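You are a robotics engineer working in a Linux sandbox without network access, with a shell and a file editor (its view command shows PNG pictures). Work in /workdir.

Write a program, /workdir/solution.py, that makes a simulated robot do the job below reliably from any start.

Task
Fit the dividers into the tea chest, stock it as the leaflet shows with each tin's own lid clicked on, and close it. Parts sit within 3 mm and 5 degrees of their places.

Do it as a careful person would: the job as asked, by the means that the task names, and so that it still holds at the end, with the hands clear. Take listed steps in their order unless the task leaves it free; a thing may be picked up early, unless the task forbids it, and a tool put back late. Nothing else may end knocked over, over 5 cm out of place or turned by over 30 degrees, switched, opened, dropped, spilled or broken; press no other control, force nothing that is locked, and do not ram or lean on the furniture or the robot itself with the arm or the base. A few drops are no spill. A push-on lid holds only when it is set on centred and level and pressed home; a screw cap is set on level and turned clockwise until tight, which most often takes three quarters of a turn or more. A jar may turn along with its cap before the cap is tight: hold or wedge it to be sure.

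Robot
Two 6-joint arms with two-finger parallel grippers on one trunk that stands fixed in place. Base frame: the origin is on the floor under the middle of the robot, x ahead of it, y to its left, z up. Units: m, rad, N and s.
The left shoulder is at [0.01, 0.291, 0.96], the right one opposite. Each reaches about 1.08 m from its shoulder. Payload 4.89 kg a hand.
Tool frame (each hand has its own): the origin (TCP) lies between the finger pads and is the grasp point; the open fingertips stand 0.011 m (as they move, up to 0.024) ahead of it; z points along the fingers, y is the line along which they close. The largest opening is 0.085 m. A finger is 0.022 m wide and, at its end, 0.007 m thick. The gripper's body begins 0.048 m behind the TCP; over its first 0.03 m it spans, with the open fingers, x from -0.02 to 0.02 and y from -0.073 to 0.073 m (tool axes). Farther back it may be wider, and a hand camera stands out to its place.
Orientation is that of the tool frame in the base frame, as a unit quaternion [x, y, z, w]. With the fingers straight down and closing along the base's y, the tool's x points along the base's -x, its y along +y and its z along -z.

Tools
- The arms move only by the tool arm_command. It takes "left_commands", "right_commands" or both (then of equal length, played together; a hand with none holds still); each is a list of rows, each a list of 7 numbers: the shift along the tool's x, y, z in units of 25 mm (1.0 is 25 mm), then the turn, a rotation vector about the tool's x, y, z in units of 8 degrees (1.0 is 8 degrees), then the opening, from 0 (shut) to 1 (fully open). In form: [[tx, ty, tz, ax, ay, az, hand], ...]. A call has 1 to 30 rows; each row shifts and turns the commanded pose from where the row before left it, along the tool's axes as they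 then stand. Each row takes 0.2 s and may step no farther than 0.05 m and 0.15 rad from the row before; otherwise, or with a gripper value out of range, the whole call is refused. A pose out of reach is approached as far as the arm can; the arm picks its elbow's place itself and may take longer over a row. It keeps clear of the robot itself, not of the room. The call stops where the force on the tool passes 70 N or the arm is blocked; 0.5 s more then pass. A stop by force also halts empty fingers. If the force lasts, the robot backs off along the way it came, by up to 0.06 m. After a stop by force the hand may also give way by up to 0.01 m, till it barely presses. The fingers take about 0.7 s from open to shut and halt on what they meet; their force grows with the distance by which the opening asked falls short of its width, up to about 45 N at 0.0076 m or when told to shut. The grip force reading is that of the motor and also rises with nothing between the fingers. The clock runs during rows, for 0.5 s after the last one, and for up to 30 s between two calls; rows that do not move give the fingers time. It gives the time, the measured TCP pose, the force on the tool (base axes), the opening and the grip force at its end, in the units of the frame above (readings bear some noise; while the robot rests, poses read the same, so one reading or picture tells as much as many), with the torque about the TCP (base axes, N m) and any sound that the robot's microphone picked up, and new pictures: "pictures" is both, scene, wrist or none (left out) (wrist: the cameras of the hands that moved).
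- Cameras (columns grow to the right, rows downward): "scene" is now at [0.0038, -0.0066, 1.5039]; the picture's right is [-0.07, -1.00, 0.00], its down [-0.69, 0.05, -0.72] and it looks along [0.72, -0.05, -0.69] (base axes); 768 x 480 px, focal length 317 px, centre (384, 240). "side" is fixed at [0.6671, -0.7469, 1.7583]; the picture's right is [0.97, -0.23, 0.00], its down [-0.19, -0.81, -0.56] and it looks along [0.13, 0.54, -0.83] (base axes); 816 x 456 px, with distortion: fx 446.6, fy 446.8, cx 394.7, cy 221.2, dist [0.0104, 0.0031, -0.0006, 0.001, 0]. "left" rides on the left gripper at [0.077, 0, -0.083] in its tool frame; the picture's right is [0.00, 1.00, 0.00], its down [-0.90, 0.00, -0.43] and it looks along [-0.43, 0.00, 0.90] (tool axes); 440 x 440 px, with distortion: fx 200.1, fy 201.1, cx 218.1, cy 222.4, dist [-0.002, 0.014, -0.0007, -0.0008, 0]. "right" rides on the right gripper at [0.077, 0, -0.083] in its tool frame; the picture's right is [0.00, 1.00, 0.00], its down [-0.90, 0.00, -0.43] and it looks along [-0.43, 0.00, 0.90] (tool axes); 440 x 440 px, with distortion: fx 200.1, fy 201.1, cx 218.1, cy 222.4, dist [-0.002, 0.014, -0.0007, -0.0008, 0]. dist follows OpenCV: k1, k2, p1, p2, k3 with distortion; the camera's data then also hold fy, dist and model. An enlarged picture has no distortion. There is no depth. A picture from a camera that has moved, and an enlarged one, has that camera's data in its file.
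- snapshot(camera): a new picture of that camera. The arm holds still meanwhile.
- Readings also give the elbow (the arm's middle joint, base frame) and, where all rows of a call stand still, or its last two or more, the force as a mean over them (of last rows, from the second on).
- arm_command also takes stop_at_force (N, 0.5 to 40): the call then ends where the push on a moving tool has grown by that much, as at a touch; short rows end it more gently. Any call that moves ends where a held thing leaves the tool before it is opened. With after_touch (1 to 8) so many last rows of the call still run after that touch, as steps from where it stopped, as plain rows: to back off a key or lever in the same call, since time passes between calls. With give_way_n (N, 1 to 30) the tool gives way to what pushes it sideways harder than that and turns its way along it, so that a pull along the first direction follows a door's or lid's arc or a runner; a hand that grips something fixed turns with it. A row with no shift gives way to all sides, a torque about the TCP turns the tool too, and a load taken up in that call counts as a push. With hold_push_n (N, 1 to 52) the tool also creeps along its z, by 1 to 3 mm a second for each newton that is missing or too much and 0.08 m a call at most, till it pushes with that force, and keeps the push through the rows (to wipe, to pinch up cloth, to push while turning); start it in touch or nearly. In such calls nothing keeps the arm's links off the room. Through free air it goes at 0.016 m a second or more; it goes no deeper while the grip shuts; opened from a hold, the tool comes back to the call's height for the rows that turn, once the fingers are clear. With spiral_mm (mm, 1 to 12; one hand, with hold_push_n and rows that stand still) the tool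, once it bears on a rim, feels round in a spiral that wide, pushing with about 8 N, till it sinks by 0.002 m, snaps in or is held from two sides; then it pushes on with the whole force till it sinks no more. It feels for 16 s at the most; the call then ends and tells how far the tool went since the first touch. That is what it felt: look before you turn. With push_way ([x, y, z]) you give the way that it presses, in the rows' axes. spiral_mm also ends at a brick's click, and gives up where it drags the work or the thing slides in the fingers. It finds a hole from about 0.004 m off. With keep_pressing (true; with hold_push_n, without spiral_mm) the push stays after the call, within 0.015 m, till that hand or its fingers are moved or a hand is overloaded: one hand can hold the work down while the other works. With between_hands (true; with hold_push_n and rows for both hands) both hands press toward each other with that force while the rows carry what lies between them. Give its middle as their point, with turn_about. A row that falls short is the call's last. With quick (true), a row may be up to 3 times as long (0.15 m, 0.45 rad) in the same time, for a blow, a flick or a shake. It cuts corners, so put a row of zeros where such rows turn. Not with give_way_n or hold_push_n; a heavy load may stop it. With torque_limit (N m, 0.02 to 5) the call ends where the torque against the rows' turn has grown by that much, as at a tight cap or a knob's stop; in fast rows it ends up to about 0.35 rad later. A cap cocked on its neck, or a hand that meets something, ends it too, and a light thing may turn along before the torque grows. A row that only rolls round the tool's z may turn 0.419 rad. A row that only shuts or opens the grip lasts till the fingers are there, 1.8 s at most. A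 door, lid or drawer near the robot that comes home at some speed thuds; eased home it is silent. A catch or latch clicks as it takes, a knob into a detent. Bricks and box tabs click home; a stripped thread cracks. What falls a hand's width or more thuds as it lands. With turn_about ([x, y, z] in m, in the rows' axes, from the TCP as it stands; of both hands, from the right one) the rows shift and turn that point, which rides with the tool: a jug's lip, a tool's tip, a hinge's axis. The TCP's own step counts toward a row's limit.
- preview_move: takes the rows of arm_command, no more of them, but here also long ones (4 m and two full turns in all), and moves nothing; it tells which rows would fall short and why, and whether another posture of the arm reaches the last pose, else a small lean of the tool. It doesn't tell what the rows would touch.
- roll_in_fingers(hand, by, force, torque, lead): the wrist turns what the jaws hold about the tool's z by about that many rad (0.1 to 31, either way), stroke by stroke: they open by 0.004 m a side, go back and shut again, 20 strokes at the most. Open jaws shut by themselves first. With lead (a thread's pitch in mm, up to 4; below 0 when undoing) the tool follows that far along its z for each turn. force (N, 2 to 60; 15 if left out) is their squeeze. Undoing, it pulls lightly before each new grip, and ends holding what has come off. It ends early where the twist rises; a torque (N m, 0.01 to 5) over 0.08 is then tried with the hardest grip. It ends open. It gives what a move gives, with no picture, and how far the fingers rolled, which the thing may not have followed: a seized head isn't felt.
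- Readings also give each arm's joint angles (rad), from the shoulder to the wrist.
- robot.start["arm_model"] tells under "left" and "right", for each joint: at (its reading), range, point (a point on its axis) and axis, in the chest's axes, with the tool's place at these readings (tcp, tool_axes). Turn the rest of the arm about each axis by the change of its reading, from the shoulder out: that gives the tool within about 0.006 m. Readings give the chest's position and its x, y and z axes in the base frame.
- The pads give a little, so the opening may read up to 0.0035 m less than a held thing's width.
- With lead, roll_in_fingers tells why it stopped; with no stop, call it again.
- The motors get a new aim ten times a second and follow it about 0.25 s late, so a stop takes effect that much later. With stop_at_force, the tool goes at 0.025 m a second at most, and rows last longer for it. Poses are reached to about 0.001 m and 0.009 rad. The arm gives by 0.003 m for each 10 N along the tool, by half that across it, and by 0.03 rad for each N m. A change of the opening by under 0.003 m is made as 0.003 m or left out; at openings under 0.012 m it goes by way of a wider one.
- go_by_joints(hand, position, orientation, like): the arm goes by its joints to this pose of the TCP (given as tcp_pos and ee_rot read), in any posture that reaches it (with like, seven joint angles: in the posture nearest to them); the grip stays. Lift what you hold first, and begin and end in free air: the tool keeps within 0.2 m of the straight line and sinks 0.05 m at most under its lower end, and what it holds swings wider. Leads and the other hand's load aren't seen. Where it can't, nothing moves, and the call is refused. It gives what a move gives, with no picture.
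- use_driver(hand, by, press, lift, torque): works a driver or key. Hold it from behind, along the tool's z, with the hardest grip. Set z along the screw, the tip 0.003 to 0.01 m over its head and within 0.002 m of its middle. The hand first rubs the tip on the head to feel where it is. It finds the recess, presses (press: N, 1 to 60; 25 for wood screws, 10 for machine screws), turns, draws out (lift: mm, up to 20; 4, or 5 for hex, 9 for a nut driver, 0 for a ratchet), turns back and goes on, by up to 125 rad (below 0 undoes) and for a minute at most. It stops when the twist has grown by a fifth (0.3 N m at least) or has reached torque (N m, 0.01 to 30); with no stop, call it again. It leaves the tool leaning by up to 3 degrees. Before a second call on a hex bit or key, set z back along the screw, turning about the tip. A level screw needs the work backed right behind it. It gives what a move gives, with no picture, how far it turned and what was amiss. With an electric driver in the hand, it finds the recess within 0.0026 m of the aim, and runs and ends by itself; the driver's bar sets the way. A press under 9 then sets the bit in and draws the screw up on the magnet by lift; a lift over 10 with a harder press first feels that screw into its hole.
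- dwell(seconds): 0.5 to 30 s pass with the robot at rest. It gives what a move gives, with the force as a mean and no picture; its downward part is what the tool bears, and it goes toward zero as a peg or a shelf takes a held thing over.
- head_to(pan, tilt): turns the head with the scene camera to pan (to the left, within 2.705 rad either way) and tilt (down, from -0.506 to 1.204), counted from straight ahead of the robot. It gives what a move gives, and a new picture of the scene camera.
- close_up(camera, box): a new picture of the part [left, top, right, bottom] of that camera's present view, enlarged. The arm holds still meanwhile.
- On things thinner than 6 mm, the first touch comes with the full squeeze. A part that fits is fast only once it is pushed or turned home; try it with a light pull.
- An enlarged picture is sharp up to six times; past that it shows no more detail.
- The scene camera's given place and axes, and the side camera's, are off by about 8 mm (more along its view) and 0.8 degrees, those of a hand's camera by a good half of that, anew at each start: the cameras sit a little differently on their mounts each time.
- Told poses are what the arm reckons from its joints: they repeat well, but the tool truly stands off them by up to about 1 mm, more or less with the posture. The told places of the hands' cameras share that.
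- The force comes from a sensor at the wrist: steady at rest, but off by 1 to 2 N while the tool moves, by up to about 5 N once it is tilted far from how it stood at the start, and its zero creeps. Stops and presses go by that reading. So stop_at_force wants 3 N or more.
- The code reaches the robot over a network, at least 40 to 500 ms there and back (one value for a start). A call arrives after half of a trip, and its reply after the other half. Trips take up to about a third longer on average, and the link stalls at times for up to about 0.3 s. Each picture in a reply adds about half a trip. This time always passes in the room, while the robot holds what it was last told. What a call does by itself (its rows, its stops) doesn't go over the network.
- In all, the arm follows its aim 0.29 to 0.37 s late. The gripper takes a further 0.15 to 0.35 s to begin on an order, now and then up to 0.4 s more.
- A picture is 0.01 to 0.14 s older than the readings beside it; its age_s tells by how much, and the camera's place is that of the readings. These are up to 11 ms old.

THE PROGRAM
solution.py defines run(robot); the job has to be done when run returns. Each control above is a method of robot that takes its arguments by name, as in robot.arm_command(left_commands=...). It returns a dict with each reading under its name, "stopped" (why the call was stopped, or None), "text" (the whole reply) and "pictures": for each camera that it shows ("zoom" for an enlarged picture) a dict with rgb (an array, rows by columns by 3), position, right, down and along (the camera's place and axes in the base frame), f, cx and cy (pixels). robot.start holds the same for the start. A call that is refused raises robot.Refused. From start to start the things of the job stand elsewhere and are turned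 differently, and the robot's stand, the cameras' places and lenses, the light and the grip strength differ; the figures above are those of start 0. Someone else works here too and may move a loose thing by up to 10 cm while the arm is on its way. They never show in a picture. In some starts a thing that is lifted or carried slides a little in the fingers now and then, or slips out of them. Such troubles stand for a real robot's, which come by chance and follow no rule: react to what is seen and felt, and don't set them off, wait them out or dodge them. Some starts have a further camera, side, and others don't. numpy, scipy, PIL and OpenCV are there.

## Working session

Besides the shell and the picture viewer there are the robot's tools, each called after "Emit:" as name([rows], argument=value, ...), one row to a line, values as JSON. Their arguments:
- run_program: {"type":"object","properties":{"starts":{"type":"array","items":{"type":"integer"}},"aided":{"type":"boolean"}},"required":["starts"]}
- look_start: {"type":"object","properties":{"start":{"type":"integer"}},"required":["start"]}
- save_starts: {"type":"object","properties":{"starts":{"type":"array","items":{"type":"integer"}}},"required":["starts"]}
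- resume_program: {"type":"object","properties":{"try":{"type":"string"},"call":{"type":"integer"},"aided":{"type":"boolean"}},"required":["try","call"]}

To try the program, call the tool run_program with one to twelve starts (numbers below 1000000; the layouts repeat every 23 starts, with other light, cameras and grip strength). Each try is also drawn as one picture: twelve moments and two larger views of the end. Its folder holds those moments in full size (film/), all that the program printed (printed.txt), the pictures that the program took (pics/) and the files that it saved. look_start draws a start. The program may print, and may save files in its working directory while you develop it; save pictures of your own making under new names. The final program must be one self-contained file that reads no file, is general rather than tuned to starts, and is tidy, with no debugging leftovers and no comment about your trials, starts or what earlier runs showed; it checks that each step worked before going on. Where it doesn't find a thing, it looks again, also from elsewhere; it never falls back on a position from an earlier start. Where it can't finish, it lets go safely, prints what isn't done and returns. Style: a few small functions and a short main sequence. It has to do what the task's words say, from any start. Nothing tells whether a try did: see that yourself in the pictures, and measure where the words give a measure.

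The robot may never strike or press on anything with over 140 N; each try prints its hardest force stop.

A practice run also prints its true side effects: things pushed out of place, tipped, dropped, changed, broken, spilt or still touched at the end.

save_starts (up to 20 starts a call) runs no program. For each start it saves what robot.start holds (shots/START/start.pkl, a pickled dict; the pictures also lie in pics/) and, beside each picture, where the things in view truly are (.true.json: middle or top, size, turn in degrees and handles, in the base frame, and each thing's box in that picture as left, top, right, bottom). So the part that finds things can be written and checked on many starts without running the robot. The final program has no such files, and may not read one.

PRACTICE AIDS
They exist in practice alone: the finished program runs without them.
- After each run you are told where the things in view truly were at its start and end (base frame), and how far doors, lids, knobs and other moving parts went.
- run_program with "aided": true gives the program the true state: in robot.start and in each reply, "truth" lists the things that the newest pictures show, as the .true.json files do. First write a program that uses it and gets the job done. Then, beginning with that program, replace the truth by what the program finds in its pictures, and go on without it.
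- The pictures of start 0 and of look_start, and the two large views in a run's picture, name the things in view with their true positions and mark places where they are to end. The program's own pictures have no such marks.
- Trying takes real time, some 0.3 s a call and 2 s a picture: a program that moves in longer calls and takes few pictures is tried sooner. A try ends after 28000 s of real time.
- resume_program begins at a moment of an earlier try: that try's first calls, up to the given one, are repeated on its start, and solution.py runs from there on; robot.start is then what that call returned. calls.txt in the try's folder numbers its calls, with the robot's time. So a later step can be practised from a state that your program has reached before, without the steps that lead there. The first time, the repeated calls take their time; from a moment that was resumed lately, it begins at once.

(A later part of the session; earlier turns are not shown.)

```bash
cd /workdir; cat src/p4*.py
```

```text
# ---------------------------------------------------------------- the arms

FULL_OPENING, CLEARANCE = 85.0, 14
HAND_BODY = [((-22, 22), (-75, 75), (-90, -48)),      # knuckles
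             ((-45, 45), (-45, 45), (-200, -80)),     # body
             ((40, 102), (-26, 26), (-125, -78)),     # camera
             ((-59, -40), (-20, 20), (-127, -79))]    # plug
BODY_POINTS = np.concatenate([shell(*box, 13) for box in HAND_BODY])
JOINT_BALL = 62 * unit(shell((-1, 1), (-1, 1), (-1, 0), 0.5))


def fingertip(width):
    """How far the fingertips stand ahead of the TCP at this opening."""
    return np.sqrt(57.5 ** 2 - (width / 2 - 5.6) ** 2) - 33


def finger_boxes(width):
    """Pad, backing and link of both fingers, in the tool frame."""
    y, z = width / 2, fingertip(width)
    one = [((-11, 11), (y, y + 7), (z - 37, z)), ((-7, 7), (y + 7, y + 12.5), (z - 45, z - 7)),
           ((-19, 19), (y, y + 35), (-60, z - 42))]
    return one + [(xs, (-ys[1], -ys[0]), zs) for xs, ys, zs in one]


def hand_points(width):
    fingers = [shell(*box, 9 if i % 3 == 2 else 3.7) for i, box in enumerate(finger_boxes(width))]
    return np.concatenate(fingers + [BODY_POINTS])


def hand_edges(width):
    """Few points that stand for the hand where it comes from above: the edges of its boxes."""
    points = []
    for i, box in enumerate(finger_boxes(width) + HAND_BODY):
        every = shell(*box, 4 if i in (0, 1, 3, 4) else 13)
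        on_edge = ((every == every.min(0)) | (every == every.max(0))).sum(1) >= 2
        points.append(every[on_edge & (every[:, 2] > box[2][1] - (15 if i < 6 else 45))])
    return np.concatenate(points)


@lru_cache
def hand_shape(width):
    return Shape([Part(np.ptp(box, axis=1), np.mean(box, axis=1)) for box in finger_boxes(width) + HAND_BODY[:2]], 99)


class Ground:
    """A height map of the things on the table, each grown sideways by a margin."""
    LOW, HIGH = np.array([400, -800]), np.array([1350, 900])

    def __init__(self, things, margin):
        self.cell = 0.5 if margin < 4 else 2.0
        self.heights = np.zeros(((self.HIGH - self.LOW) / self.cell).astype(int)[::-1], np.float32)
        solids = [carried(t.pose, part.corners) for t in things for part in t.shape.parts]
        for corners in sorted(solids, key=lambda c: c[:, 2].max()):
            outline = cv2.convexHull(np.rint(16 * (corners[:, :2] - self.LOW) / self.cell).astype(np.int32))
            top = float(corners[:, 2].max())
            cv2.fillConvexPoly(self.heights, outline, top, shift=4)
            cv2.polylines(self.heights, [outline], True, top, max(1, round(2 * margin / self.cell)), shift=4)

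    def cells(self, points):
        cell = np.rint((np.clip(points[..., :2], self.LOW, self.HIGH - 2) - self.LOW) / self.cell).astype(int)
        return cell[..., 1], cell[..., 0]

    def at(self, points):
        return self.heights[self.cells(points)]

    def lack(self, points):
        """How far each set of points has to rise to be clear."""
        return (self.at(points) - points[..., 2]).max(-1)


def sweep(A, B, turns=0, via=(0, 0, 0), spacing=8):
    """Closely spaced poses from A to B: a turn about the vertical and a tilt, on a line bent by via."""
    D = B[:3, :3] @ A[:3, :3].T
    yaw = np.arctan2(D[1, 0] - D[0, 1], D[0, 0] + D[1, 1]) + 2 * np.pi * turns
    tilt = Rotation.from_matrix(pose(turn=-yaw * Z)[:3, :3] @ D).as_rotvec()
    a, b = A[:3, 3], B[:3, 3]
    n = max((length(b - a) + 2 * length(via)) / spacing, (abs(yaw) + length(tilt)) / 0.03, 1)
    t = np.linspace(0, 1, int(n) + 2)[:, None]
    path = pose(turn=t * yaw * Z) @ pose(turn=t * tilt) @ A
    path[:, :3, 3] = a + t * (b - a) + np.sin(np.pi * t) * via
    return path


class Arm:
    """One UR5e arm with its gripper."""

    def __init__(self, robot, side):
        self.robot, self.side, self.reading = robot, side, robot.start
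        self.mirror = np.array([1, -1 if side == 'left' else 1, 1])
        self.base = 1000 * np.add(robot.start['chest position'], robot.start['arm_model'][side]['point'][0]) - TABLE_TOP
        self.home = pose(self.base + (400, -90 * self.mirror[1], 130)) @ DOWN
        self.width, self.snaps = FULL_OPENING, 0
        self.load = self.jaws = self.grip = None
        self.aim, self.eye = self.pose, Eye(robot, side, self)

    @property
    def pose(self):
        return pose(1000 * np.array(self.reading[self.side + '_tcp_pos']) - TABLE_TOP,
                    Rotation.from_quat(self.reading[self.side + '_ee_rot']).as_rotvec())

    @property
    def opening(self):
        return 1000 * self.reading[self.side + '_opening']

    @property
    def hand(self):
        return Thing('hand', hand_shape(max(0, round(self.opening))), pose=self.pose)

    def posture(self, T):
        """For tool poses: the strain (inf out of reach), the wrist's roll and the places of its last joints."""
        x, z = T[..., :3, 0] * self.mirror, T[..., :3, 2] * self.mirror
        wrist = (T[..., :3, 3] - self.base) * self.mirror - 242 * z
        pan = np.arctan2(wrist[..., 1], wrist[..., 0]) - np.arcsin(134 / np.maximum(length(wrist[..., :2]), 135))
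        aside = np.stack([-np.sin(pan), np.cos(pan), 0 * pan], -1)
        back = unit(np.cross(aside, z))
        forearm = wrist + 100 * back - 134 * aside
        roll = np.arctan2((np.cross(back, x) * z).sum(-1), (back * x).sum(-1))
        reach = length(forearm)
        able = (reach < 812) & (reach > 230) & (abs(roll) < 2.9) & (abs((aside * z).sum(-1)) < 0.95)
        strain = (np.maximum(reach - 785, 0) / 20) ** 2 + 3 * np.maximum(abs(roll) - 2.5, 0)
        joints = np.stack([wrist, wrist + 100 * back, forearm, 0.87 * forearm], -2)
        return np.where(able, strain, np.inf), roll, joints * self.mirror + self.base

    def lack(self, ground, T, points):
        """How far tool poses have to rise till these points of the tool and the wrist are clear."""
        balls = self.posture(T)[2][..., None, :] + JOINT_BALL
        return np.maximum(ground.lack(carried(T, points)), ground.lack(balls).max(-1))

    def route(self, start, goal, ground, points):
        """The cheapest way up, across and down, as legs of poses; None where there is none."""
        inward = unit((self.base - (start + goal)[:3, 3] / 2) * (1, 1, 0))
        best, least = None, np.inf
        for bend, turns in grid((0, 60, 150), (0, 1, -1)):
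            line = sweep(start, goal, turns, bend * inward)
            if abs(np.diff(self.posture(line)[1])).max() > 1:
                continue
            z, lack, steps = line[:, 2, 3], self.lack(ground, line, points) + CLEARANCE, np.arange(len(line))
            for ramp in (1, 4):
                heights = (np.where(lack > 0, z + lack, -np.inf) - ramp * abs(steps - steps[:, None])).max(1)
                path = raised(line, np.maximum(heights - z, 0))
                cost = 3 * max(lack.max(), 0) + bend + len(path) + 10 * ramp + 10 * self.posture(path)[0].max()
                if cost < least:
                    best, least = [sweep(start, path[0]), path, sweep(path[-1], goal)], cost
        return best

    def send(self, rows, **options):
        self.reading = self.robot.arm_command(**{self.side + '_commands': rows}, **options)
        distance, angle = gap(self.pose, self.aim)
        if self.reading['stopped'] or 'hold_push_n' in options or distance > 1.6 or angle > 0.8:
            self.aim = self.pose
        self.snaps += any('heard' in line and 'snap' in line for line in self.reading['text'].splitlines())
        if self.load:
            self.load.pose = self.pose @ self.grip
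            if 'left the tool' in (self.reading['stopped'] or '') or self.opening < max(self.jaws.width - 6, 2):
                slipped, self.load = self.load, None
                raise Trouble(f'the {slipped.name} slipped out')
        return self.reading['stopped']

    def still(self, count):
        return [[0.0] * 6 + [float(self.width / FULL_OPENING)]] * count

    def follow(self, legs, step, **options):
        """Moves along the legs, pausing at their ends; gives the reason where it was stopped."""
        stations = []
        for leg in legs:
            moved = length(np.diff(leg[:, :3, 3], axis=0)).max() / step
            turned = length(turn_between(leg[:-1], leg[1:])).max() / 0.12
            if (len(leg) - 1) * max(moved, turned) > 0.002:
                stride = max(1, int(1 / max(moved, turned)))
                stations += list(leg[stride:-1:stride]) + [leg[-1]] * 2
        for first in range(0, len(stations), 29):
            poses = np.array([self.aim] + stations[first:first + 29])
            shifts = (inv(poses[:-1]) @ poses[1:])[:, :3, 3] / 25
            turns = turn_between(poses[:-1], poses[1:]) / (8 * DEG)
            rows = np.column_stack([shifts, turns, np.full(len(turns), self.width / FULL_OPENING)]).tolist()
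            self.aim = poses[-1]
            if stopped := self.send(rows + self.still(1), **options):
                return stopped
        return None

    def go(self, goal):
        self.follow_through([sweep(self.aim, goal)])

    def follow_through(self, legs):
        if stopped := self.follow(legs, 25 if self.load else 40):
            raise Trouble(stopped)

    def feel(self, goal, force):
        """Goes slowly toward the goal till it touches something; gives how far short it ended."""
        stopped = self.follow([sweep(self.aim, goal, spacing=3)], 3, stop_at_force=force)
        if stopped and 'as much as was asked' not in stopped:
            raise Trouble(stopped)
        return gap(self.pose, goal)[0]

    def bear_down(self, force, drag=(0, 0, 0)):
        """Pushes straight down with the force, then slides by drag under it."""
        step = [*(self.aim[:3, :3].T @ drag / 25 / 5), 0, 0, 0, self.width / FULL_OPENING]
        rows = self.still(8) + ([np.array(step).tolist()] * 5 + self.still(1) if np.any(drag) else [])
        self.send(rows, hold_push_n=force, push_way=(-self.aim[2, :3]).tolist())

    def set_width(self, width):
        self.width = float(np.clip(width, 0, FULL_OPENING))
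        self.send(self.still(4))

    def release(self, width):
        self.load = None
        self.set_width(width)

    def outline(self):
        """Points on the hand and on what it holds, in the tool frame."""
        points = hand_points(max(self.opening, self.width, 0))
        if self.load:
            edges = np.concatenate([part.edges for part in self.load.shape.parts] + [self.load.shape.skin])
            points = np.concatenate([points, carried(self.grip, edges)])
        return points

    def ground(self, things):
        return Ground([thing for thing in things if thing is not self.load], 10)

    def above(self, T, things, least=0):
        """The pose drawn upward, in the plane between the jaws, till it is clear of the things."""
        way = unit(Z - T[2, 1] * T[:3, 1])
        poses = pose(np.outer(np.arange(least, 240, 3), way)) @ T
        clear = self.lack(self.ground(things), poses, self.outline()) <= -CLEARANCE
        return poses[clear.argmax() if clear.any() else -1]

    def travel(self, goal, things):
        """Goes over the things to the goal."""
        legs = self.route(self.aim, goal, self.ground(things), self.outline())
        if legs is None:
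            raise Trouble(f'no way for the {self.side} arm')
        self.follow_through(legs)

    def aims(self, target):
        """Tool poses at the target in many orientations, and a cost that is low for upright ones."""
        outward = np.arctan2(*(target - self.base)[1::-1]) / DEG
        swing, lean, yaw = grid(np.arange(-90, 91, 30), np.arange(0, 61, 6), np.arange(0, 360, 15)).T
        return pose(target) @ spin(Z, outward + swing) @ spin(Y, -lean) @ spin(Z, yaw) @ DOWN, lean / 20 + abs(swing) / 200

    def viewpoint(self, target, distance, things, liking=lambda T: 0):
        """A tool pose from which the hand's camera sees the target clear of the fingers."""
        T, cost = self.aims(target)
        T = T @ pose(-self.eye.mount[:3, 3] - distance * unit(Z - 0.14 * X))
        cost += self.posture(T)[0] + liking(T)
        cost[lacks(self, T, cost, self.ground(things), [FULL_OPENING]) > -20] = np.inf
        if not np.isfinite(cost.min()):
            raise Trouble(f'no viewpoint for the {self.side} arm')
        return T[np.argmin(cost)]
```

```bash
cd /workdir; cat src/p5*.py
```

```text
# ---------------------------------------------------------------- the bench

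WORK_AREA = grid((560, 1150), (-640, 700), (0, 80))
LID_MARKS = [(-21, 3), (-5, -1), (11, -5), (27, -9)]                    # on the leaflet, step 5
CARTON_MARKS = [(107, -8), (123.5, -12), (140, -16), (156, -20)]        # step 6


class Bench:
    """The arms, the cameras and what is known of the things on the table."""

    def __init__(self, robot):
        self.robot, self.head, self.arms = robot, Eye(robot, 'scene'), [Arm(robot, 'left'), Arm(robot, 'right')]
        self.chest, self.leaflet = Thing('tea chest', CHEST, 'wood'), Thing('leaflet', LEAFLET, 'white')
        self.cover, self.rack = Thing('tea chest lid', COVER, 'wood'), Thing('rack', Shape([RACK_BASE]), 'wood')
        self.dividers = [Thing('long divider', LONG, 'tan', host=self.rack)]
        self.dividers += [Thing(f'short divider {n}', SHORT, 'tan', host=self.rack) for n in (1, 2, 3)]
        self.cartons = {c: Thing(f'{c} tea bag carton', CARTON, c) for c in CARTON_COLOURS}
        self.tins = {c: Thing(f'{c} tea tin', TIN, c) for c in TIN_COLOURS}
        self.lids = {c: Thing(f'{c} tin lid', LID, c) for c in TIN_COLOURS}
        self.things = [self.chest, self.leaflet, self.cover, self.rack, *self.dividers,
                       *self.cartons.values(), *self.tins.values(), *self.lids.values()]
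        self.table, self.room = None, Thing('room', None)

    @property
    def snaps(self):
        return sum(arm.snaps for arm in self.arms)

    def known(self, *but):
        return [t for t in self.things + [self.room] if t.pose is not None and t not in but]

    def put(self, thing, T):
        """Notes the thing's new pose; what sits in it goes along."""
        for rider in self.known():
            if rider.host is thing:
                rider.pose = T @ inv(thing.pose) @ rider.pose
        thing.pose = T

    def on_table(self, points, margin=0):
        return ((points[..., :2] > self.table[0] + margin) & (points[..., :2] < self.table[1] - margin)).all(-1)

    def look(self, eye, points):
        view = eye.look(points, [arm.hand for arm in self.arms if eye.arm in (None, arm)])
        if eye.table is None:
            bare = grid(np.arange(640, 1000, 8), np.arange(-400, 500, 8), [0])
            bare = bare[view.inside(view.project(bare)) & ~view.hidden(bare, self.known(), 12)]
            eye.table = np.median(pick(view.rgb, view.project(bare)), 0)
        return view

    def look_at(self, eye, thing, margin=12):
        return self.look(eye, around(thing, margin))

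    def park(self, but=None):
        for arm in self.arms:
            if arm is not but and not arm.load and gap(arm.pose, arm.home)[0] > 20:
                arm.travel(arm.home, self.known())

    def nearer(self, place):
        return min(self.arms, key=lambda arm: length((place - arm.base)[:2]))

    def find_table(self):
        self.head.picture = self.robot.head_to(pan=0.04, tilt=0.62)['pictures']['scene']
        view = self.look(self.head, WORK_AREA)
        _, labels, stats, centres = cv2.connectedComponentsWithStats(cv2.erode(np.uint8(view.share('table') > 0.6), np.ones((5, 5))))
        areas = stats[:, cv2.CC_STAT_AREA] * (np.arange(len(stats)) > 0) * (view.onto(centres, 0)[:, 0] > 650)
        top = view.onto(np.argwhere(areas[labels] > 0.06 * areas.max())[:, ::-1], 0)
        (near, right, _), far = top.min(0), top[:, 0].max()
        self.room.shape, self.room.pose = room_shape(near, right, far), np.eye(4)
        self.table = np.array([(near - 25, right - 25), (far - 90, WORK_AREA[:, 1].max())])

    def find(self, thing, views, near=None):
        """The best sighting of the thing on the table, at its known pose or elsewhere; None where there is none."""
        others, ways = [t for t in self.known(thing) if t.host is not thing], freedom(thing.shape)
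        blocked = Ground([t for t in others if t.host is None], 4)

        def allowed(points):
            close = True if near is None else length((points - near)[..., :2]) < 160
            return self.on_table(points) & close & (blocked.at(points) == 0)

        found = [] if thing.pose is None else [sighting(thing, thing.pose, views, self.known(thing), ways)]
        for _ in range(2):
            if not any(s.clear for s in found):
                if (T := search(thing, views, others, allowed, thing.shape.rests[0])) is not None:
                    found += [sighting(thing, T, views, others, ways, reach) for reach in (4, 4 + thing.shape.radius / 6)]
        found = [s for s in found if s.fill > 0.1 and s.edges > 0.3 and self.on_table(s.pose[:3, 3])]
        return max(found, key=lambda s: s.worth, default=None)

    def find_freely(self, thing, views):
        """The best sighting of the thing, however it lies, also in a cell of the chest; None where there is no sure one."""
        others = self.known(thing)
        starts = [search_freely(thing, views, others, self.on_table, rest) for rest in thing.shape.rests]
        starts += [self.chest.pose @ t.seat for t in self.things if t.shape is thing.shape and t.seat is not None]
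        found = [sighting(thing, T, views, others, freedom(thing.shape, *ANY_WAY), reach)
                 for T in starts if T is not None for reach in (3, 7)]
        return max((s for s in found if s.sure), key=lambda s: s.worth, default=None)

    def find_rack(self, views):
        """Finds the rack by the dividers that stand in it."""
        members = [(d, slot) for d, slot in zip(self.dividers, RACK_SLOTS) if d.host is self.rack]
        whole = Thing('rack', rack_shape([(d.shape.parts[0], slot) for d, slot in members]), 'tan' if members else 'wood', self.rack.pose)
        for thing in [self.rack] + [d for d, _ in members]:
            thing.pose = None
        seen = self.find(whole, views)
        self.rack.pose = seen.pose if seen else whole.pose
        for divider, slot in members if self.rack.pose is not None else []:
            divider.pose = self.rack.pose @ pose(slot)

    def survey(self, but=None):
        """Looks over the table with the head's camera and notes what has moved."""
        self.park()
        views = [self.look(self.head, WORK_AREA)]
        for thing in self.things:
            if thing is self.rack:
                self.find_rack(views)
            elif thing.host is None and thing is not but and (seen := self.find(thing, views)):
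                if thing.pose is None or length(seen.pose[:3, 3] - thing.at) > 7:
                    self.put(thing, nearest_twin(thing, seen.pose))

    def check(self, eye, thing):
        """Looks at a thing that should be about where it was, and notes its exact pose; gives the view."""
        if thing.host is self.rack:
            view = self.look(eye, np.concatenate([t.corners for t in self.known() if t.host is self.rack]) + 15 * Z)
            self.find_rack([view])
        else:
            view = self.look_at(eye, thing, 20)
        seen = sighting(thing, thing.pose, [view], self.known(thing), freedom(thing.shape), 6)
        if thing.host is None and not seen.clear:
            found = self.find(thing, [self.look_at(e, thing, 130) for e in (eye, self.head)], near=thing.at)
            if found and (not seen.sure or shift(thing.shape, seen.pose, nearest_twin(thing, found.pose)) > 8):
                seen = found
        if not seen.sure:
            raise Trouble(f'the {thing.name} is not where it was')
        self.put(thing, nearest_twin(thing, seen.pose))
        return view

    def tour(self, place, leans, distance):
        """Brings the nearer hand's camera over the place, leaning sideways by each of these shares; yields it there."""
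        arm = self.nearer(place)
        self.park(but=arm)
        outward = unit((place - arm.base) * (1, 1, 0))
        for lean in leans:
            sight = unit(lean * np.cross(Z, outward) + 0.15 * outward - Z)
            arm.travel(arm.viewpoint(place, distance, self.known(), lambda T: 12 * length(
                unit(place - (T @ arm.eye.mount)[:, :3, 3]) - sight) + gap(arm.pose, T)[1] / 100), self.known())
            yield arm.eye

    def views_around(self, place, leans, reach):
        points = place + grid((-reach, reach), (-reach, reach), [0])
        return [self.look(eye, points) for eye in self.tour(place, leans, 150 + reach)]

    def inspect(self, things):
        """Looks from two sides at things in the chest and notes how they lie; gives those that are clearly seen."""
        wide, close, found = [], [], []
        for eye in self.tour((self.chest.at + np.mean([t.at for t in things], 0)) / 2, (-0.35, 0.35), 230):
            wide.append(self.check(eye, self.chest))
            close.append(self.look(eye, np.concatenate([around(t, 10) for t in things])))
        chest, _ = refine(self.chest, self.chest.pose, wide, self.known(self.chest), freedom(CHEST, *ANY_WAY), 2)
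        for thing in things:
            seen = sighting(thing, thing.pose, close, self.known(thing), freedom(thing.shape, *ANY_WAY), 5)
            if seen.sure:
                thing.pose = self.chest.pose @ inv(chest) @ seen.pose
                found.append(thing)
        return found

    def hints(self, thing):
        """Places where the thing's colour shows: in the head's view, then in the hands' all over the table."""
        self.park()
        for place in [None, *grid((720, 950), (-380, -120, 140, 400), [0])]:
            views = [self.look(self.head, WORK_AREA)] if place is None else self.views_around(place, [0], 200)
            T = search(thing, views, self.known(thing), self.on_table, thing.shape.rests[0])
            if T is not None and colour_fit(thing, views, self.known(thing))(T)[0] > 0:
                yield T[:3, 3]

    def seek(self, thing, place=None):
        """Finds a thing from close by, at the place or wherever else it lies."""
        thing.pose, thing.host, reach = None, None, 80 + thing.shape.radius
        for place in chain([] if place is None else [place], self.hints(thing)):
            for _ in range(2):
                views = self.views_around(np.r_[place[:2], 30], (-0.45, 0, 0.45), reach)
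                if not (seen := self.find_freely(thing, views)):
                    break
                moved, place = length((seen.pose[:3, 3] - place)[:2]), seen.pose[:3, 3]
                if moved < 70:
                    break
            if seen:
                thing.pose = seen.pose
                if thing.shape.marks:
                    votes = mark_votes(thing, views, self.known(thing))
                    thing.pose = thing.pose @ thing.shape.flips[0] if votes[1] > votes[0] else thing.pose
                thing.host = self.chest if BOX.holds(carried(inv(self.chest.pose), place[None]) * (1, 1, 0), 0)[0] else None
                return
        raise Trouble(f'the {thing.name} is nowhere to be seen')

    def sight_chest(self, view):
        """The chest's pose as this view alone has it, with all its six freedoms."""
        others = self.known(self.chest)
        T = search(self.chest, [view], others, lambda p: length((p - self.chest.at)[..., :2]) < 130, CHEST.rests[0])
        starts = [self.chest.pose] + ([] if T is None else 2 * [nearest_twin(self.chest, T)])
        T, _ = max((refine(self.chest, T, [view], [], freedom(CHEST, (1, 1, 1), (0.1, 0.1, 0.4)), 20) for T in starts),
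                   key=lambda fit: fit[1])
        T, _ = refine(self.chest, T, [view], [], freedom(CHEST, *ANY_WAY), 3)
        return refine(self.chest, T, [view], [], 3 * freedom(CHEST, *ANY_WAY), 0)

    def view_chest(self, arm, distance, liking):
        arm.travel(arm.viewpoint(self.chest.at, distance, self.known(), liking), self.known())
        return self.look_at(arm.eye, self.chest, 25)

    def calibrate(self):
        """Finds how the cameras really sit by looking at the chest from several sides; gives those views."""
        for _ in range(3):
            views = [self.look_at(self.head, self.chest, 40)]
            for arm in self.arms:
                views += [self.view_chest(arm, distance, lambda T: 4 * abs(arm.posture(T)[1] - roll))
                          for roll, distance in zip(np.linspace(-2.2, 2.2, 6), (290, 170) * 3)]
                self.park()
            fits = [(view, *self.sight_chest(view)) for view in views]
            fits = [(view, T) for view, T, edges in fits if edges > 0.5]
            enough = all(sum(view.eye is eye for view, _ in fits) >= n for eye, n in
                         [(self.head, 1)] + [(arm.eye, 4) for arm in self.arms])
            if enough:
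                self.chest.pose, worst = solve_mounts(self.chest.pose, fits)
                if worst < 2:
                    return views
            self.survey()
        raise Trouble('the views of the chest do not agree')

    def find_front(self, views):
        """Turns the chest's frame so that its label is on the -y side."""
        for side in (1, -1, 1, -1, None):
            front, back = mark_votes(self.chest, views, self.known(self.chest))
            if abs(front - back) > 0.3:
                self.chest.pose = self.chest.pose @ spin(Z, 180 * (back > front))
                return
            if side:
                arm = self.arms[0]
                views.append(self.view_chest(arm, 270, lambda T: 8 * abs(
                    unit((T @ arm.eye.mount)[:, :3, 3] - self.chest.at) @ self.chest.pose[:3, 1] - 0.7 * side)))
        raise Trouble("the chest's label does not show")

    def read_leaflet(self):
        """The colours of the tins and of the cartons, from left to right as the leaflet has them."""
        spots = grid(np.arange(-4, 5, 2), np.arange(-2, 5, 2))
        sheet = np.array([[(x + dx, y + dy, 0) for dx, dy in spots] for x, y in LID_MARKS + CARTON_MARKS])
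        view = self.look_at(self.head, self.leaflet)
        self.leaflet.pose = sighting(self.leaflet, self.leaflet.pose, [view], self.known(self.leaflet), freedom(LEAFLET), 10).pose
        pixels = view.project(carried(self.leaflet.pose @ SLANT, sheet))
        rows = []
        for colours, marks in ((TIN_COLOURS, pixels[:4]), (CARTON_COLOURS, pixels[4:])):
            shares = np.array([pick(view.share(c), marks).mean(1) for c in colours]).T
            places, order = linear_sum_assignment(-shares)
            if np.sort(shares[places, order])[1] < 0.25:
                raise Trouble('the leaflet cannot be read')
            rows.append([colours[i] for i in order])
        return rows


def around(thing, margin):
    return (thing.corners[:, None] + grid((-margin, margin), (-margin, margin), [0])).reshape(-1, 3)


def nearest_twin(thing, T):
    """Of the poses that look like T, the one nearest to the thing's known pose."""
    if thing.pose is None:
        return T
    twins = T @ thing.shape.twins
    return twins[length(turn_between(thing.pose, twins)).argmin()]
```

```bash
cd /workdir; cat src/p6*.py
```

```text
# ---------------------------------------------------------------- planning

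@lru_cache
def grasps(shape, jaws):
    """The tool poses, in the thing's frame, that hold it by these faces; and a cost that is low for a sure hold."""
    tip = fingertip(jaws.width) * Z
    tips = grid(jaws.places, [0], spread(jaws.zs[0] - 3, jaws.zs[1] + 3, np.clip(np.ptp(jaws.zs) / 14, 0.7, 2.5)))
    tools = (pose(tips)[:, None] @ spin(Y, range(0, 360, 5 if shape is LID else 10)) @ pose(-tip)).reshape(-1, 4, 4)
    face = grid(spread(*jaws.xs, 3), [0], spread(*jaws.zs, 1))
    on_pad = carried(inv(tools), face) - tip
    touching = (abs(on_pad[..., 0]) < 9.5) & (on_pad[..., 2] < 0)
    low, high = (np.where(touching[..., None], on_pad, none) for none in (99, -99))
    low, high = low.min(1), high.max(1)
    hold = np.minimum(length((high - low)[:, ::2]), -low[:, 2])
    good = (hold > min(6, 0.42 * np.ptp(jaws.zs))) & (low[:, 2] > -27)
    lever = abs(touching[good] @ face[:, 0]) / touching[good].sum(1)
    tools = (jaws.turns.reshape(-1, 1, 4, 4) @ tools[good]).reshape(-1, 4, 4)
    costs = 25 / np.minimum(hold[good], 20) + abs(low + high)[good, 0] / 28 + np.minimum(lever / 3, 3)
    hand = hand_points(jaws.width + 4)
    hand = hand[length(hand) < 80]
    clear = [not any(part.holds(carried(T, hand), 1.5).any() for part in shape.parts) for T in tools]
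    return tools[clear], np.resize(costs, len(tools))[clear]


def release_width(jaws):
    return max(jaws.width + 2.5, 14)


def reach_cost(arm, T, bottom):
    """The cost of bringing the tool to these poses, and of lifting from there what reaches down to bottom."""
    tilt, above = slope(-T[..., :3, 2]), raised(T, np.maximum(105 - bottom, 30))
    return np.where(tilt < 62, (tilt / 25) ** 2, np.inf) + arm.posture(T)[0] + arm.posture(above)[0]


def lacks(arm, T, cost, ground, widths):
    """How far the poses that are within reach have to rise to be clear, at each of the openings."""
    lack, able = np.full(cost.shape, np.inf), np.isfinite(cost)
    if able.any():
        points = np.concatenate([hand_edges(width) for width in widths])
        lack[able] = np.concatenate([arm.lack(ground, some, points) for some in np.array_split(T[able], 1 + able.sum() // 500)])
    return lack + 1.2


@dataclass
class Plan:
    """How an arm takes a thing; grasp is the tool's pose in the thing's frame, final that it goes straight to its seat."""
    cost: float
    arm: Arm = None
    jaws: Jaws = None
    grasp: np.ndarray = None
    tool: np.ndarray = None
    opening: float = 0
    final: bool = False


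class Planner:
    """Plans the handling of one thing among the others as they lie."""

    def __init__(self, bench, thing):
        self.bench, self.thing, self.shape = bench, thing, thing.shape
        self.tight, self.wide = (Ground(bench.known(thing), margin) for margin in (0.7, 4))
        self.seats = bench.chest.pose @ thing.seat @ self.shape.twins
        self.finisher = bench.nearer(self.seats[0, :3, 3])

    def takings(self, arm, jaws):
        """For each grasp: the cost, the tool's pose and the opening of the best way to take the thing by it."""
        tools, own = grasps(self.shape, jaws)
        T = self.thing.pose @ self.shape.twins @ tools[:, None]
        cost = own[:, None] + reach_cost(arm, T, self.thing.corners[:, 2].min()) + gap(arm.pose, T)[1] / 300
        openings = np.zeros(cost.shape)
        for play, ground, extra in ((16, self.wide, 0), (10, self.tight, 1.5), (4, self.tight, 2)):
            open_still = np.where(openings == 0, cost, np.inf)
            cost[openings == 0] += extra
            openings[lacks(arm, T, open_still, ground, (jaws.width, jaws.width + play)) <= 0] = jaws.width + play
        cost[openings == 0] = np.inf
        best = np.arange(len(T)), cost.argmin(1)
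        return cost[best], T[best], openings[best]

    def placings(self, arm, jaws, tools, goals):
        """For each grasp: the cost of the best way to bring the thing to a goal, that goal, and the drop to it."""
        T, final = goals @ tools[:, None], goals is self.seats
        cost = reach_cost(arm, T, carried(goals[0], self.shape.corners)[:, 2].min()) + gap(arm.pose, T)[1] / 600
        drop = np.maximum(lacks(arm, T, cost, self.tight if final else self.wide, [release_width(jaws) - 1.5]), 0)
        cost += np.where(drop <= (self.shape.drop if final else 1), 8 * (drop / self.shape.drop) ** 2 + drop / 20, np.inf)
        best = np.arange(len(T)), cost.argmin(1)
        return cost[best], goals[best[1]], drop[best]

    def free_spot(self, arms):
        """The cost and the pose of a free spot on the table that all these arms reach."""
        spots = grid(np.arange(600, 1000, 10), np.arange(-450, 500, 10), [0])
        room = cv2.distanceTransform(np.uint8(self.wide.heights == 0), cv2.DIST_L2, 3) * self.wide.cell
        room = room[tuple(self.wide.cells(spots))] - self.shape.radius
        cost = np.maximum(40 - room, 0) / 12 + length(spots - self.thing.at) / 300
        cost += sum(np.maximum(length((spots - arm.base)[:, :2]) - 800, 0) / 30 for arm in arms)
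        cost[(room < 8) | ~self.bench.on_table(spots, min(self.shape.radius + 70, 150))] += 100
        return cost.min(), pose(spots[cost.argmin()])

    def ways_on(self, arm, jaws):
        """Where the arm may bring the thing, best first, as costs and poses.

        That is its seat; the table, upright, on its side or as it is; or, for a divider held flat, the other hand.
        """
        if jaws is not self.shape.jaws[0]:
            cost, spot = self.free_spot(self.bench.arms)
            yield cost + 10, raised(spot, 170) @ spin(X, -45 * arm.mirror[1]) @ self.shape.twins
            rests = []
        else:
            yield 0, self.seats
            rests = list(zip(self.shape.rests, (4, 20)))
        cost, spot = self.free_spot({arm, self.finisher})
        twins = self.shape.twins[::max(1, len(self.shape.twins) // 4)]
        for rest, extra in rests + [(self.shape.standing(pose(-self.thing.at) @ self.thing.pose), 60)]:
            yield cost + extra, (spot @ spin(Z, range(0, 360, 15))[:, None] @ rest @ twins).reshape(-1, 4, 4)

    def best(self):
        """The cheapest plan: straight to the seat, or else to a stop from where it is easier to get there."""
        best, jaws = Plan(np.inf), self.shape.jaws[0]
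        tools, own = grasps(self.shape, jaws)
        last = (own + (slope(-tools[:, :3, 2]) / 25) ** 2 + self.placings(self.finisher, jaws, tools, self.seats)[0]).min()
        for arm in sorted((arm for arm in self.bench.arms if not arm.load), key=lambda arm: length(arm.base - self.thing.at)):
            for jaws in self.shape.jaws:
                costs, tools, openings = self.takings(arm, jaws)
                for extra, goals in self.ways_on(arm, jaws):
                    totals = costs + extra + (0 if goals is self.seats else last)
                    for some in np.array_split(np.argsort(totals), 1 + len(totals) // 100):
                        if totals[some[0]] >= best.cost:
                            break
                        totals[some] += self.placings(arm, jaws, grasps(self.shape, jaws)[0][some], goals)[0]
                        i = some[totals[some].argmin()]
                        if totals[i] < best.cost:
                            best = Plan(totals[i], arm, jaws, grasps(self.shape, jaws)[0][i], tools[i], openings[i], goals is self.seats)
        if best.arm is None:
            raise NoRoom(f'no way to take the {self.thing.name}')
        return best

    def onward(self, arm, direct):
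        """For the held thing: the tool's pose in which to let it go, its drop, and whether that is the direct way on."""
        grasp = inv(arm.grip)
        for way, (_, goals) in enumerate(self.ways_on(arm, arm.jaws)):
            if way or direct:
                cost, goal, drop = self.placings(arm, arm.jaws, grasp[None], goals)
                if np.isfinite(cost[0]):
                    return raised(goal[0] @ grasp, drop[0]), drop[0], not way
        raise Trouble(f'no way to set the {self.thing.name} down')
```

```bash
cd /workdir; cat src/p7*.py; cat dev/hook.py
```

```text
# ---------------------------------------------------------------- handling

def is_near(A, B, distance=12, angle=10):
    return np.less(gap(A, B), (distance, angle)).all()


def take(bench, thing):
    """Goes over the thing, looks at it from there and grips it; gives the plan for it."""
    looked = None
    for _ in range(6):
        plan = Planner(bench, thing).best()
        arm = plan.arm
        bench.park(but=arm)
        if abs(arm.width - plan.opening) > 1:
            arm.set_width(plan.opening)
        above = arm.above(plan.tool, bench.known())
        if looked is arm and is_near(arm.pose, above):
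            break
        arm.travel(above, bench.known())
        bench.check(arm.eye, thing)
        looked = arm
    else:
        raise Trouble(f'the {thing.name} does not stay put')
    arm.go(above)
    if arm.feel(plan.tool, 7) > 2.5:
        raise Trouble(f'the fingers met something on their way to the {thing.name}')
    arm.set_width(plan.jaws.width - plan.jaws.squeeze)
    if not -min(3.8, plan.jaws.squeeze - 1) < arm.opening - plan.jaws.width < 2:
        raise Trouble(f'the fingers did not close on the {thing.name}')
    arm.load, arm.jaws, arm.grip, thing.host = thing, plan.jaws, inv(plan.grasp), None
    arm.grip[[0, 2], 3] = (inv(arm.pose) @ thing.pose)[[0, 2], 3]
    return plan


def check_grip(bench, arm):
    """Notes how the held thing sits in the fingers; gives how far it has slid."""
    thing = arm.load
    ways = freedom(thing.shape, (1, 1, 1), (0, 1, 0), arm.pose)
    seen = sighting(thing, thing.pose, [bench.look_at(arm.eye, thing)], bench.known(thing), ways, 7, 6)
    if not seen.sure:
        raise Trouble(f'the {thing.name} does not show in the fingers')
    slid = shift(thing.shape, thing.pose, seen.pose)
    thing.pose, arm.grip = seen.pose, inv(arm.pose) @ seen.pose
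    return slid


def hand_over(bench, giver):
    """Holds a flat divider out to the other hand, which takes it by its top edge; gives that hand's plan."""
    thing = giver.load
    tool, _, direct = Planner(bench, thing).onward(giver, True)
    if not direct:
        raise Trouble('the hands cannot meet')
    giver.travel(tool, bench.known())
    check_grip(bench, giver)
    thing.host = hand = giver.hand
    bench.things.append(hand)
    try:
        plan = take(bench, thing)
    finally:
        bench.things.remove(hand)
    giver.release(giver.opening + 10)
    giver.go(giver.aim @ pose(-45 * Z))
    bench.park()
    return plan


def hover(bench, arm, final):
    """Carries the held thing over its goal and looks at both from there; gives what Planner.onward does."""
    thing, looked = arm.load, False
    for _ in range(6):
        tool, drop, final = Planner(bench, thing).onward(arm, final)
        above = arm.above(tool, bench.known())
        if looked and is_near(arm.pose, above):
            arm.go(above)
            return tool, drop, final
        arm.travel(above, bench.known())
        if final:
            bench.check(arm.eye, bench.chest)
        if check_grip(bench, arm) > 4 and thing in bench.dividers:
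            final = False
        looked = True
    raise Trouble('the chest does not stay put')


def lower(bench, arm, tool, drop, final):
    """Feels the held thing's way down; tells whether it got far enough to be let go.

    A divider that misses its grooves turns in the fingers unfelt, so it is looked at once it should be in them.
    """
    thing = arm.load
    if final and thing in bench.dividers:
        if arm.feel(raised(tool, 56), 8) > 2.5 or check_grip(bench, arm) > 2.5:
            return False
        arm.feel(raised(tool, -2.5), 12)
        return True
    beyond = 0 if drop > 0.5 else 2.5 if final else 6
    return arm.feel(raised(tool, -beyond), 6) - beyond + drop < max(thing.shape.drop, 9)


def set_down(bench, arm, final):
    """Puts the held thing into its seat, or else on the table, and lets go; tells whether it went into its seat."""
    thing = arm.load
    for final in (final, final and thing not in bench.dividers, False):
        tool, drop, final = hover(bench, arm, final)
        if lower(bench, arm, tool, drop, final):
            break
        arm.go(arm.above(arm.pose, bench.known()))
    else:
        raise Trouble(f'the {thing.name} met something on its way down')
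    thing.pose = raised(tool, -drop) @ arm.grip
    arm.release(release_width(arm.jaws))
    arm.go(arm.above(arm.pose, bench.known()))
    return final


def press(bench, thing, point, force, drag=(0, 0, 0)):
    """Presses down on a point of the thing with shut fingers, and drags it along."""
    arm = bench.nearer(point)
    T, cost = arm.aims(point)
    tips = carried(T, shell((-11, 11), (-7, 7), (fingertip(0),) * 2, 2)) - point
    weights = np.exp(tips[..., 2:].min(1, keepdims=True) - tips[..., 2:])
    lowest = (tips * weights).sum(1) / weights.sum(1)
    lowest[:, 2] = tips[..., 2].min(1)
    T = pose(-lowest) @ T
    cost += reach_cost(arm, T, point[2]) + gap(arm.pose, T)[1] / 200
    cost[lacks(arm, raised(T, 3), cost, Ground(bench.known(thing), 1.5), [0]) > 0] = np.inf
    if not np.isfinite(cost.min()):
        raise Trouble(f'no way to press on the {thing.name}')
    tool = T[cost.argmin()]
    bench.park(but=arm)
    arm.set_width(0)
    above = arm.above(tool, bench.known(), 20)
    arm.travel(above, bench.known())
    arm.feel(raised(tool, -3), 4)
    if force > 20:
        arm.bear_down(force / 2)
    arm.bear_down(force, drag)
    arm.go(raised(arm.aim, 20))


def remedy(bench, thing):
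    """The point, the force and the drag with which to press a thing into its exact place; None where it is there."""
    seat, top = nearest_twin(thing, bench.chest.pose @ thing.seat), thing.shape.top
    actual, wanted = carried(thing.pose, top), carried(seat, top)
    middle, miss, proud = actual.mean(0), (wanted - actual).mean(0) * (1, 1, 0), (actual - wanted)[:, 2]
    high = carried(thing.pose, top - np.clip(top, -18, 18) * (1, 1, 0))[proud.argmax()]
    if proud.max() > 2.2:
        if thing in bench.dividers:
            return high, 20, 0 * miss
        return high, 5, 4 * unit((high - middle) * (1, 1, 0)) if thing.shape is LID else miss
    if length(miss) > 2.2 and thing.shape is not TIN:
        return middle - 8 * unit(miss), 5, miss
    return None


def settle(bench, thing):
    """Looks at a thing in the chest and sets it right with the fingertips; tells whether it then is in its place."""
    for _ in range(5):
        if not bench.inspect([thing]) or not is_placed(bench, thing):
            raise Trouble(f'the {thing.name} is not in its place')
        thing.host = bench.chest
        if not (push := remedy(bench, thing)):
            return True
        press(bench, thing, *push)
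    return False


def is_placed(bench, thing):
    """Whether the thing is in or over its seat."""
    seat = nearest_twin(thing, bench.chest.pose @ thing.seat)
    rise = (thing.at - seat[:3, 3])[2]
    return is_near(thing.pose, raised(seat, rise), 10, 20) and -5 < rise < (60 if thing in bench.dividers else 10)


def free_hands(bench):
    """Draws the hands back; what they hold is put on the table."""
    for arm in sorted(bench.arms, key=lambda arm: bool(arm.load)):
        if arm.load:
            try:
                set_down(bench, arm, False)
            except Trouble:
                if arm.load:
                    arm.feel(raised(arm.pose, -arm.load.corners[:, 2].min()), 5)
        if not is_near(arm.pose, arm.home):
            arm.release(max(arm.opening + 4, 14))
            arm.go(arm.above(arm.pose, bench.known(), 30))
    bench.park()


def find_again(bench, thing):
    free_hands(bench)
    place = None if thing.pose is None else thing.at
    thing.pose = thing.host = None
    bench.survey(but=thing)
    bench.seek(thing, place)


def make_room(bench, thing):
    """Moves away the loose thing that stands most in the hand's way to this one."""
    approach = thing.at + 60 * unit(bench.nearer(thing.at).base - thing.at)
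    loose = [t for t in bench.known(thing) if t.shape.jaws and t.host is None and length(t.at - approach) < 100 + t.shape.radius]
    if not loose:
        raise Trouble(f'the {thing.name} is out of reach')
    set_down(bench, take(bench, min(loose, key=lambda t: length(t.at - approach))).arm, False)


def bring(bench, thing):
    """Moves the thing to its seat or to a stop on its way; tells which."""
    try:
        plan = take(bench, thing)
    except NoRoom:
        make_room(bench, thing)
        return False
    if plan.jaws is not thing.shape.jaws[0]:
        plan = hand_over(bench, plan.arm)
    return set_down(bench, plan.arm, plan.final)


def fit(bench, thing):
    """Brings a thing to its seat, as often as it takes."""
    lost, placed = thing.pose is None, thing.host is bench.chest
    if not placed:
        bench.survey()
    for _ in range(12):
        try:
            if lost:
                find_again(bench, thing)
                lost, placed = False, is_placed(bench, thing)
            if (placed or bring(bench, thing)) and settle(bench, thing):
                return
            placed = False
        except Trouble:
            lost = True
    thing.host = None
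    raise Trouble(f'the {thing.name} could not be fitted')


# ---------------------------------------------------------------- the job

def prepare(bench):
    """Finds the table and the things on it, and how the cameras really sit."""
    bench.park()
    bench.find_table()
    bench.survey()
    if bench.chest.pose is None:
        bench.seek(bench.chest)
    bench.find_front(bench.calibrate())
    bench.survey()
    for thing in bench.things:
        if thing.pose is None and thing is not bench.rack:
            bench.seek(thing)


def lay_out(bench):
    """Gives each thing its seat as the leaflet shows it; gives the tins, lids and cartons in the order of their fitting."""
    tin_colours, carton_colours = bench.read_leaflet()
    bench.dividers[0].seat, bench.cover.seat = pose(-7 * Z), pose(50 * Z)
    for divider, x in zip(bench.dividers[1:], (-58, 0, 58)):
        divider.seat = pose((x, 0, -7), 90 * DEG * Z)
    for x, tin, carton in zip(CELLS, tin_colours, carton_colours):
        bench.tins[tin].seat, bench.lids[tin].seat = (pose((0.993 * x, 28.4, z)) for z in (-1, 25.5))
        bench.cartons[carton].seat = pose((x, -29, 1))
    return ([kind[tin_colours[i]] for i in (0, 3, 1, 2)] for kind in (bench.tins, bench.lids)), \
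        [bench.cartons[carton_colours[i]] for i in (1, 2, 0, 3)]


def close_tin(bench, tin, lid):
    """Sets the lid on its tin and presses it till it is heard to click."""
    seat, snaps = lid.seat.copy(), bench.snaps
    lid.seat[:2, 3] = (seat + inv(bench.chest.pose) @ tin.pose)[:2, 3] / 2
    for force in (32, 45, 45):
        fit(bench, lid)
        if bench.snaps > snaps:
            break
        press(bench, lid, carried(lid.pose, LID.top).mean(0), force)
    lid.seat = seat
    if bench.snaps == snaps:
        print(f'The {lid.name} was pressed home, but not heard to click.')


def review(bench, things):
    """Looks over the things in the chest once more, and sets right what has shifted."""
    seen = bench.inspect(things)
    for thing in things:
        if thing not in seen or remedy(bench, thing):
            fit(bench, thing)


def stock(bench):
    prepare(bench)
    (tins, lids), cartons = lay_out(bench)
    for thing in bench.dividers + tins:
        fit(bench, thing)
    for tin, lid in zip(tins, lids):
        close_tin(bench, tin, lid)
    for carton in cartons:
        fit(bench, carton)
    review(bench, lids + cartons)
    fit(bench, bench.cover)


def run(robot):
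    bench = Bench(robot)
    for step in (stock, free_hands):
        try:
            step(bench)
        except (Trouble, robot.Refused) as trouble:
            left = [t.name for t in bench.things if t.shape.jaws and t.host is not bench.chest]
            print(f'Stopped: {trouble}. Not in place: {", ".join(left) or "nothing"}.')


# ================================================================ dev hook
import time as _time, pickle as _pickle, traceback as _tb, os as _os
np.set_printoptions(precision=1, suppress=True, linewidth=200)
_log = open('log.txt', 'w'); _S = dict(calls=0, pics=0, t=0, truth={}, bench=None, depth=0)
def log(*a): print('%4d %6.1f' % (_S['calls'], _S['t']), '  ' * _S['depth'], *a, file=_log, flush=True)
def _p(T):
    if T is None: return 'None'
    return '[%.1f %.1f %.1f yaw %.1f tilt %.1f]' % (*T[:3, 3], np.arctan2(T[1, 0], T[0, 0]) / DEG, slope(T[:3, 2]))
def _true(thing):
    c = [t for t in _S['truth'].get('all', []) if thing.name.rstrip(' 123') == t['name']]
    if not c or thing.pose is None: return ''
    t = min(c, key=lambda t: length(1000 * np.array(t['centre']) - TABLE_TOP - thing.at))
    return 'TRUE %s yaw %s tilt %s' % (1000 * np.array(t['centre']) - TABLE_TOP, t.get('yaw'), t.get('tilt'))
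class _Robot:
    def __init__(s, r): s._r = r; s.start = r.start; s.Refused = r.Refused
    def __getattr__(s, name):
        f = getattr(s._r, name)
        def g(**k):
            r = f(**k); _S['calls'] += 1; _S['t'] = r.get('t', _S['t']); _S['pics'] += len(r.get('pictures') or {})
            if r.get('truth'): _S['truth']['all'] = r['truth']
            if r.get('stopped'): log('STOP', r['stopped'][:95], r.get('left_wrist_force'), r.get('right_wrist_force'))
            for line in r['text'].splitlines():
                if line.startswith('heard'): log(line)
            return r
        return g
def _wrap(owner, name, before=None, after=None):
    f = owner[name] if isinstance(owner, dict) else getattr(owner, name)
    def g(*a, **k):
        if before: log(name, before(*a, **k))
        _S['depth'] += bool(before)
        try: r = f(*a, **k)
        except Trouble as e: log(name, 'TROUBLE', e); raise
        finally: _S['depth'] -= bool(before)
        if after: log(name, '->', after(r, *a, **k))
        return r
    owner.__setitem__(name, g) if isinstance(owner, dict) else setattr(owner, name, g)
def _state(bench):
    return dict(things=[{k: ((bench.things.index(v) if v in bench.things[:20] else None) if isinstance(v, Thing) else v) for k, v in vars(t).items() if k != 'shape'} for t in bench.things[:20]], table=bench.table, room=bench.room.pose,
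                 eyes=[(e.error, e.table, e.mount) for e in [bench.head] + [a.eye for a in bench.arms]], widths=[a.width for a in bench.arms],
                 arms=[({k: v for k, v in a.reading.items() if k.startswith(a.side)}, a.load and bench.things.index(a.load), a.grip) for a in bench.arms])
def _save(bench, thing):
    _pickle.dump({**_state(bench), 'thing': bench.things.index(thing)}, open('state_%04d.pkl' % _S['calls'], 'wb'))
    return thing.name + ' cpu %.0f pics %d' % (_time.process_time(), _S['pics'])
_views = open('views.pkl', 'wb'); _look = Bench.look
def _looked(b, eye, points):
    v = _look(b, eye, points); v.n = _S['n'] = _S.get('n', -1) + 1
    _pickle.dump({**_state(b), 'eye': eye.name, 'truth': _S['truth'].get('all'), 'call': _S['calls']}, _views); _views.flush()
    return v
Bench.look = _looked
_G = globals()
_wrap(_G, 'fit', _save)
_wrap(_G, 'find_again', _save)
_wrap(_G, 'make_room', lambda b, t: t.name)
_wrap(_G, 'review', lambda b, t: '')
_wrap(_G, 'hand_over', lambda b, a: a.side)
_wrap(_G, 'free_hands', lambda b: '')
_wrap(_G, 'solve_mounts', None, lambda r, T, s: '%s worst %.1f n %d' % (_p(r[0]), r[1], len(s)))
_wrap(_G, 'mark_votes', None, lambda r, *a: r.round(2).tolist())
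_wrap(_G, 'take', lambda b, t: t.name + _p(t.pose), lambda r, b, t: 'opening %.1f force %.1f grip %s' % (r.arm.opening, r.arm.reading[r.arm.side + '_grip_force'], _p(r.arm.grip)))
_wrap(_G, 'set_down', lambda b, a, f: a.load.name)
_wrap(_G, 'press', lambda b, t, p, f, d=0 * X: '%s at %s force %d drag %s' % (t.name, (inv(t.pose) @ pose(p))[:3, 3], f, d))
def _fault(r, b, t):
    seat = nearest_twin(t, b.chest.pose @ t.seat); d = (carried(t.pose, t.shape.top) - carried(seat, t.shape.top)) @ b.chest.pose[:3, :3]
    tr = [x for x in _S['truth'].get('all', []) if x['name'] == 'tea chest']; me = [x for x in _S['truth'].get('all', []) if x['name'] == t.name.rstrip(' 123')]; true = ''
    if tr and me:
        me = min(me, key=lambda x: length(1000 * np.array(x['centre']) - TABLE_TOP - t.at))
        true = 'TRUE %s t%s' % (1000 * (np.array(me['centre']) - tr[0]['centre']) @ b.chest.pose[:3, :3] - t.seat[:3, 3], me.get('tilt'))
    return '%s off %s proud %.1f turn %.1f %s %s' % (t.name, d.mean(0), d[:, 2].max(), gap(t.pose, seat)[1], 'PUSH' if r else 'ok', true)
_wrap(_G, 'remedy', None, _fault)
_wrap(Planner, 'best', None, lambda r, s: '%s cost %.1f tilt %.0f open %.0f final %s' % (r.arm.side, r.cost, slope(-r.tool[:3, 2]), r.opening, r.final))
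_wrap(Planner, 'onward', None, lambda r, s, *a: 'tool %s drop %.1f final %s' % (_p(r[0] @ DOWN), r[1], r[2]))
_wrap(Arm, 'feel', None, lambda r, a, g, f: 'short %.1f err %s %.2f' % (r, (a.pose - g)[:3, 3], gap(a.pose, g)[1]))
_wrap(Bench, 'survey', lambda b, **k: '', lambda r, b, **k: [t.name for t in b.things if t.pose is None])
_wrap(Bench, 'seek', lambda b, t, *a: t.name + str(a), lambda r, b, t, *a: _p(t.pose) + _true(t))
_sighting = sighting
def sighting(thing, T, views, *a, **k):
    r = _sighting(thing, T, views, *a, **k)
    if any(v.eye.arm for v in views): log('  see', [v.n for v in views], thing.name, _p(r.pose), 'moved %.1f %.1f' % gap(T, r.pose), 'fill %.2f edges %.2f' % (r.fill, r.edges), _true(Thing(thing.name, None, pose=r.pose)))
    return r
_check_grip = check_grip
def check_grip(b, arm, *a):
    old = arm.grip; r = _check_grip(b, arm, *a); R = arm.grip[:3, :3] @ old[:3, :3].T
    log('grip change', (arm.grip - old)[:3, 3], 'turn %.1f slid %.1f' % (np.arctan2(R[0, 2], R[0, 0]) / DEG, r)); return r
_run = run
def run(robot):
    robot = _Robot(robot)
    try:
        if RESUME:
            st = _pickle.load(open(RESUME, 'rb')); _S['calls'] = int(RESUME[-8:-4])
            first = _pickle.load(open('/workdir/shots/0/start.pkl', 'rb'))
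            now = robot.dwell(seconds=0.5); _S['calls'] += 0
            pics = {n: robot.snapshot(camera=n)['pictures'][n] for n in ('scene', 'left', 'right')}
            robot.start = {**first, **now, 'pictures': pics}
            bench = Bench(robot); bench.table = st['table']; bench.room = Thing('room', room_shape(*(bench.table[0] + 25), bench.table[1, 0] + 90), pose=st['room'])
            for t, d in zip(bench.things, st['things']):
                vars(t).update(d); t.host = None if d['host'] is None else bench.things[d['host']]
            for e, v in zip([bench.head] + [a.eye for a in bench.arms], st['eyes']): e.error, e.table, e.mount = v
            for a, w in zip(bench.arms, st['widths']): a.width = w
            resumed(bench, bench.things[st['thing']])
        else:
            _run(robot)
    except Exception:
        log(_tb.format_exc()); print(_tb.format_exc().splitlines()[-1])
    log('END cpu %.0f pics %d' % (_time.process_time(), _S['pics']))
def resumed(bench, thing):
    order = bench.dividers + sorted(bench.tins.values(), key=lambda t: -abs(t.seat[0, 3]) - t.seat[0, 3] / -100) 
    order += [bench.lids[t.colour] for t in order[4:]] + sorted(bench.cartons.values(), key=lambda t: abs(t.seat[0, 3]) + t.seat[0, 3] / 100) + [bench.cover]
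    if RECOVER: find_again(bench, thing)
    for t in order[order.index(thing):][:LIMIT]:
        if t is bench.cover: review(bench, order[8:16])
        close_tin(bench, bench.tins[t.colour], t) if t.shape is LID else fit(bench, t)
    free_hands(bench)
```

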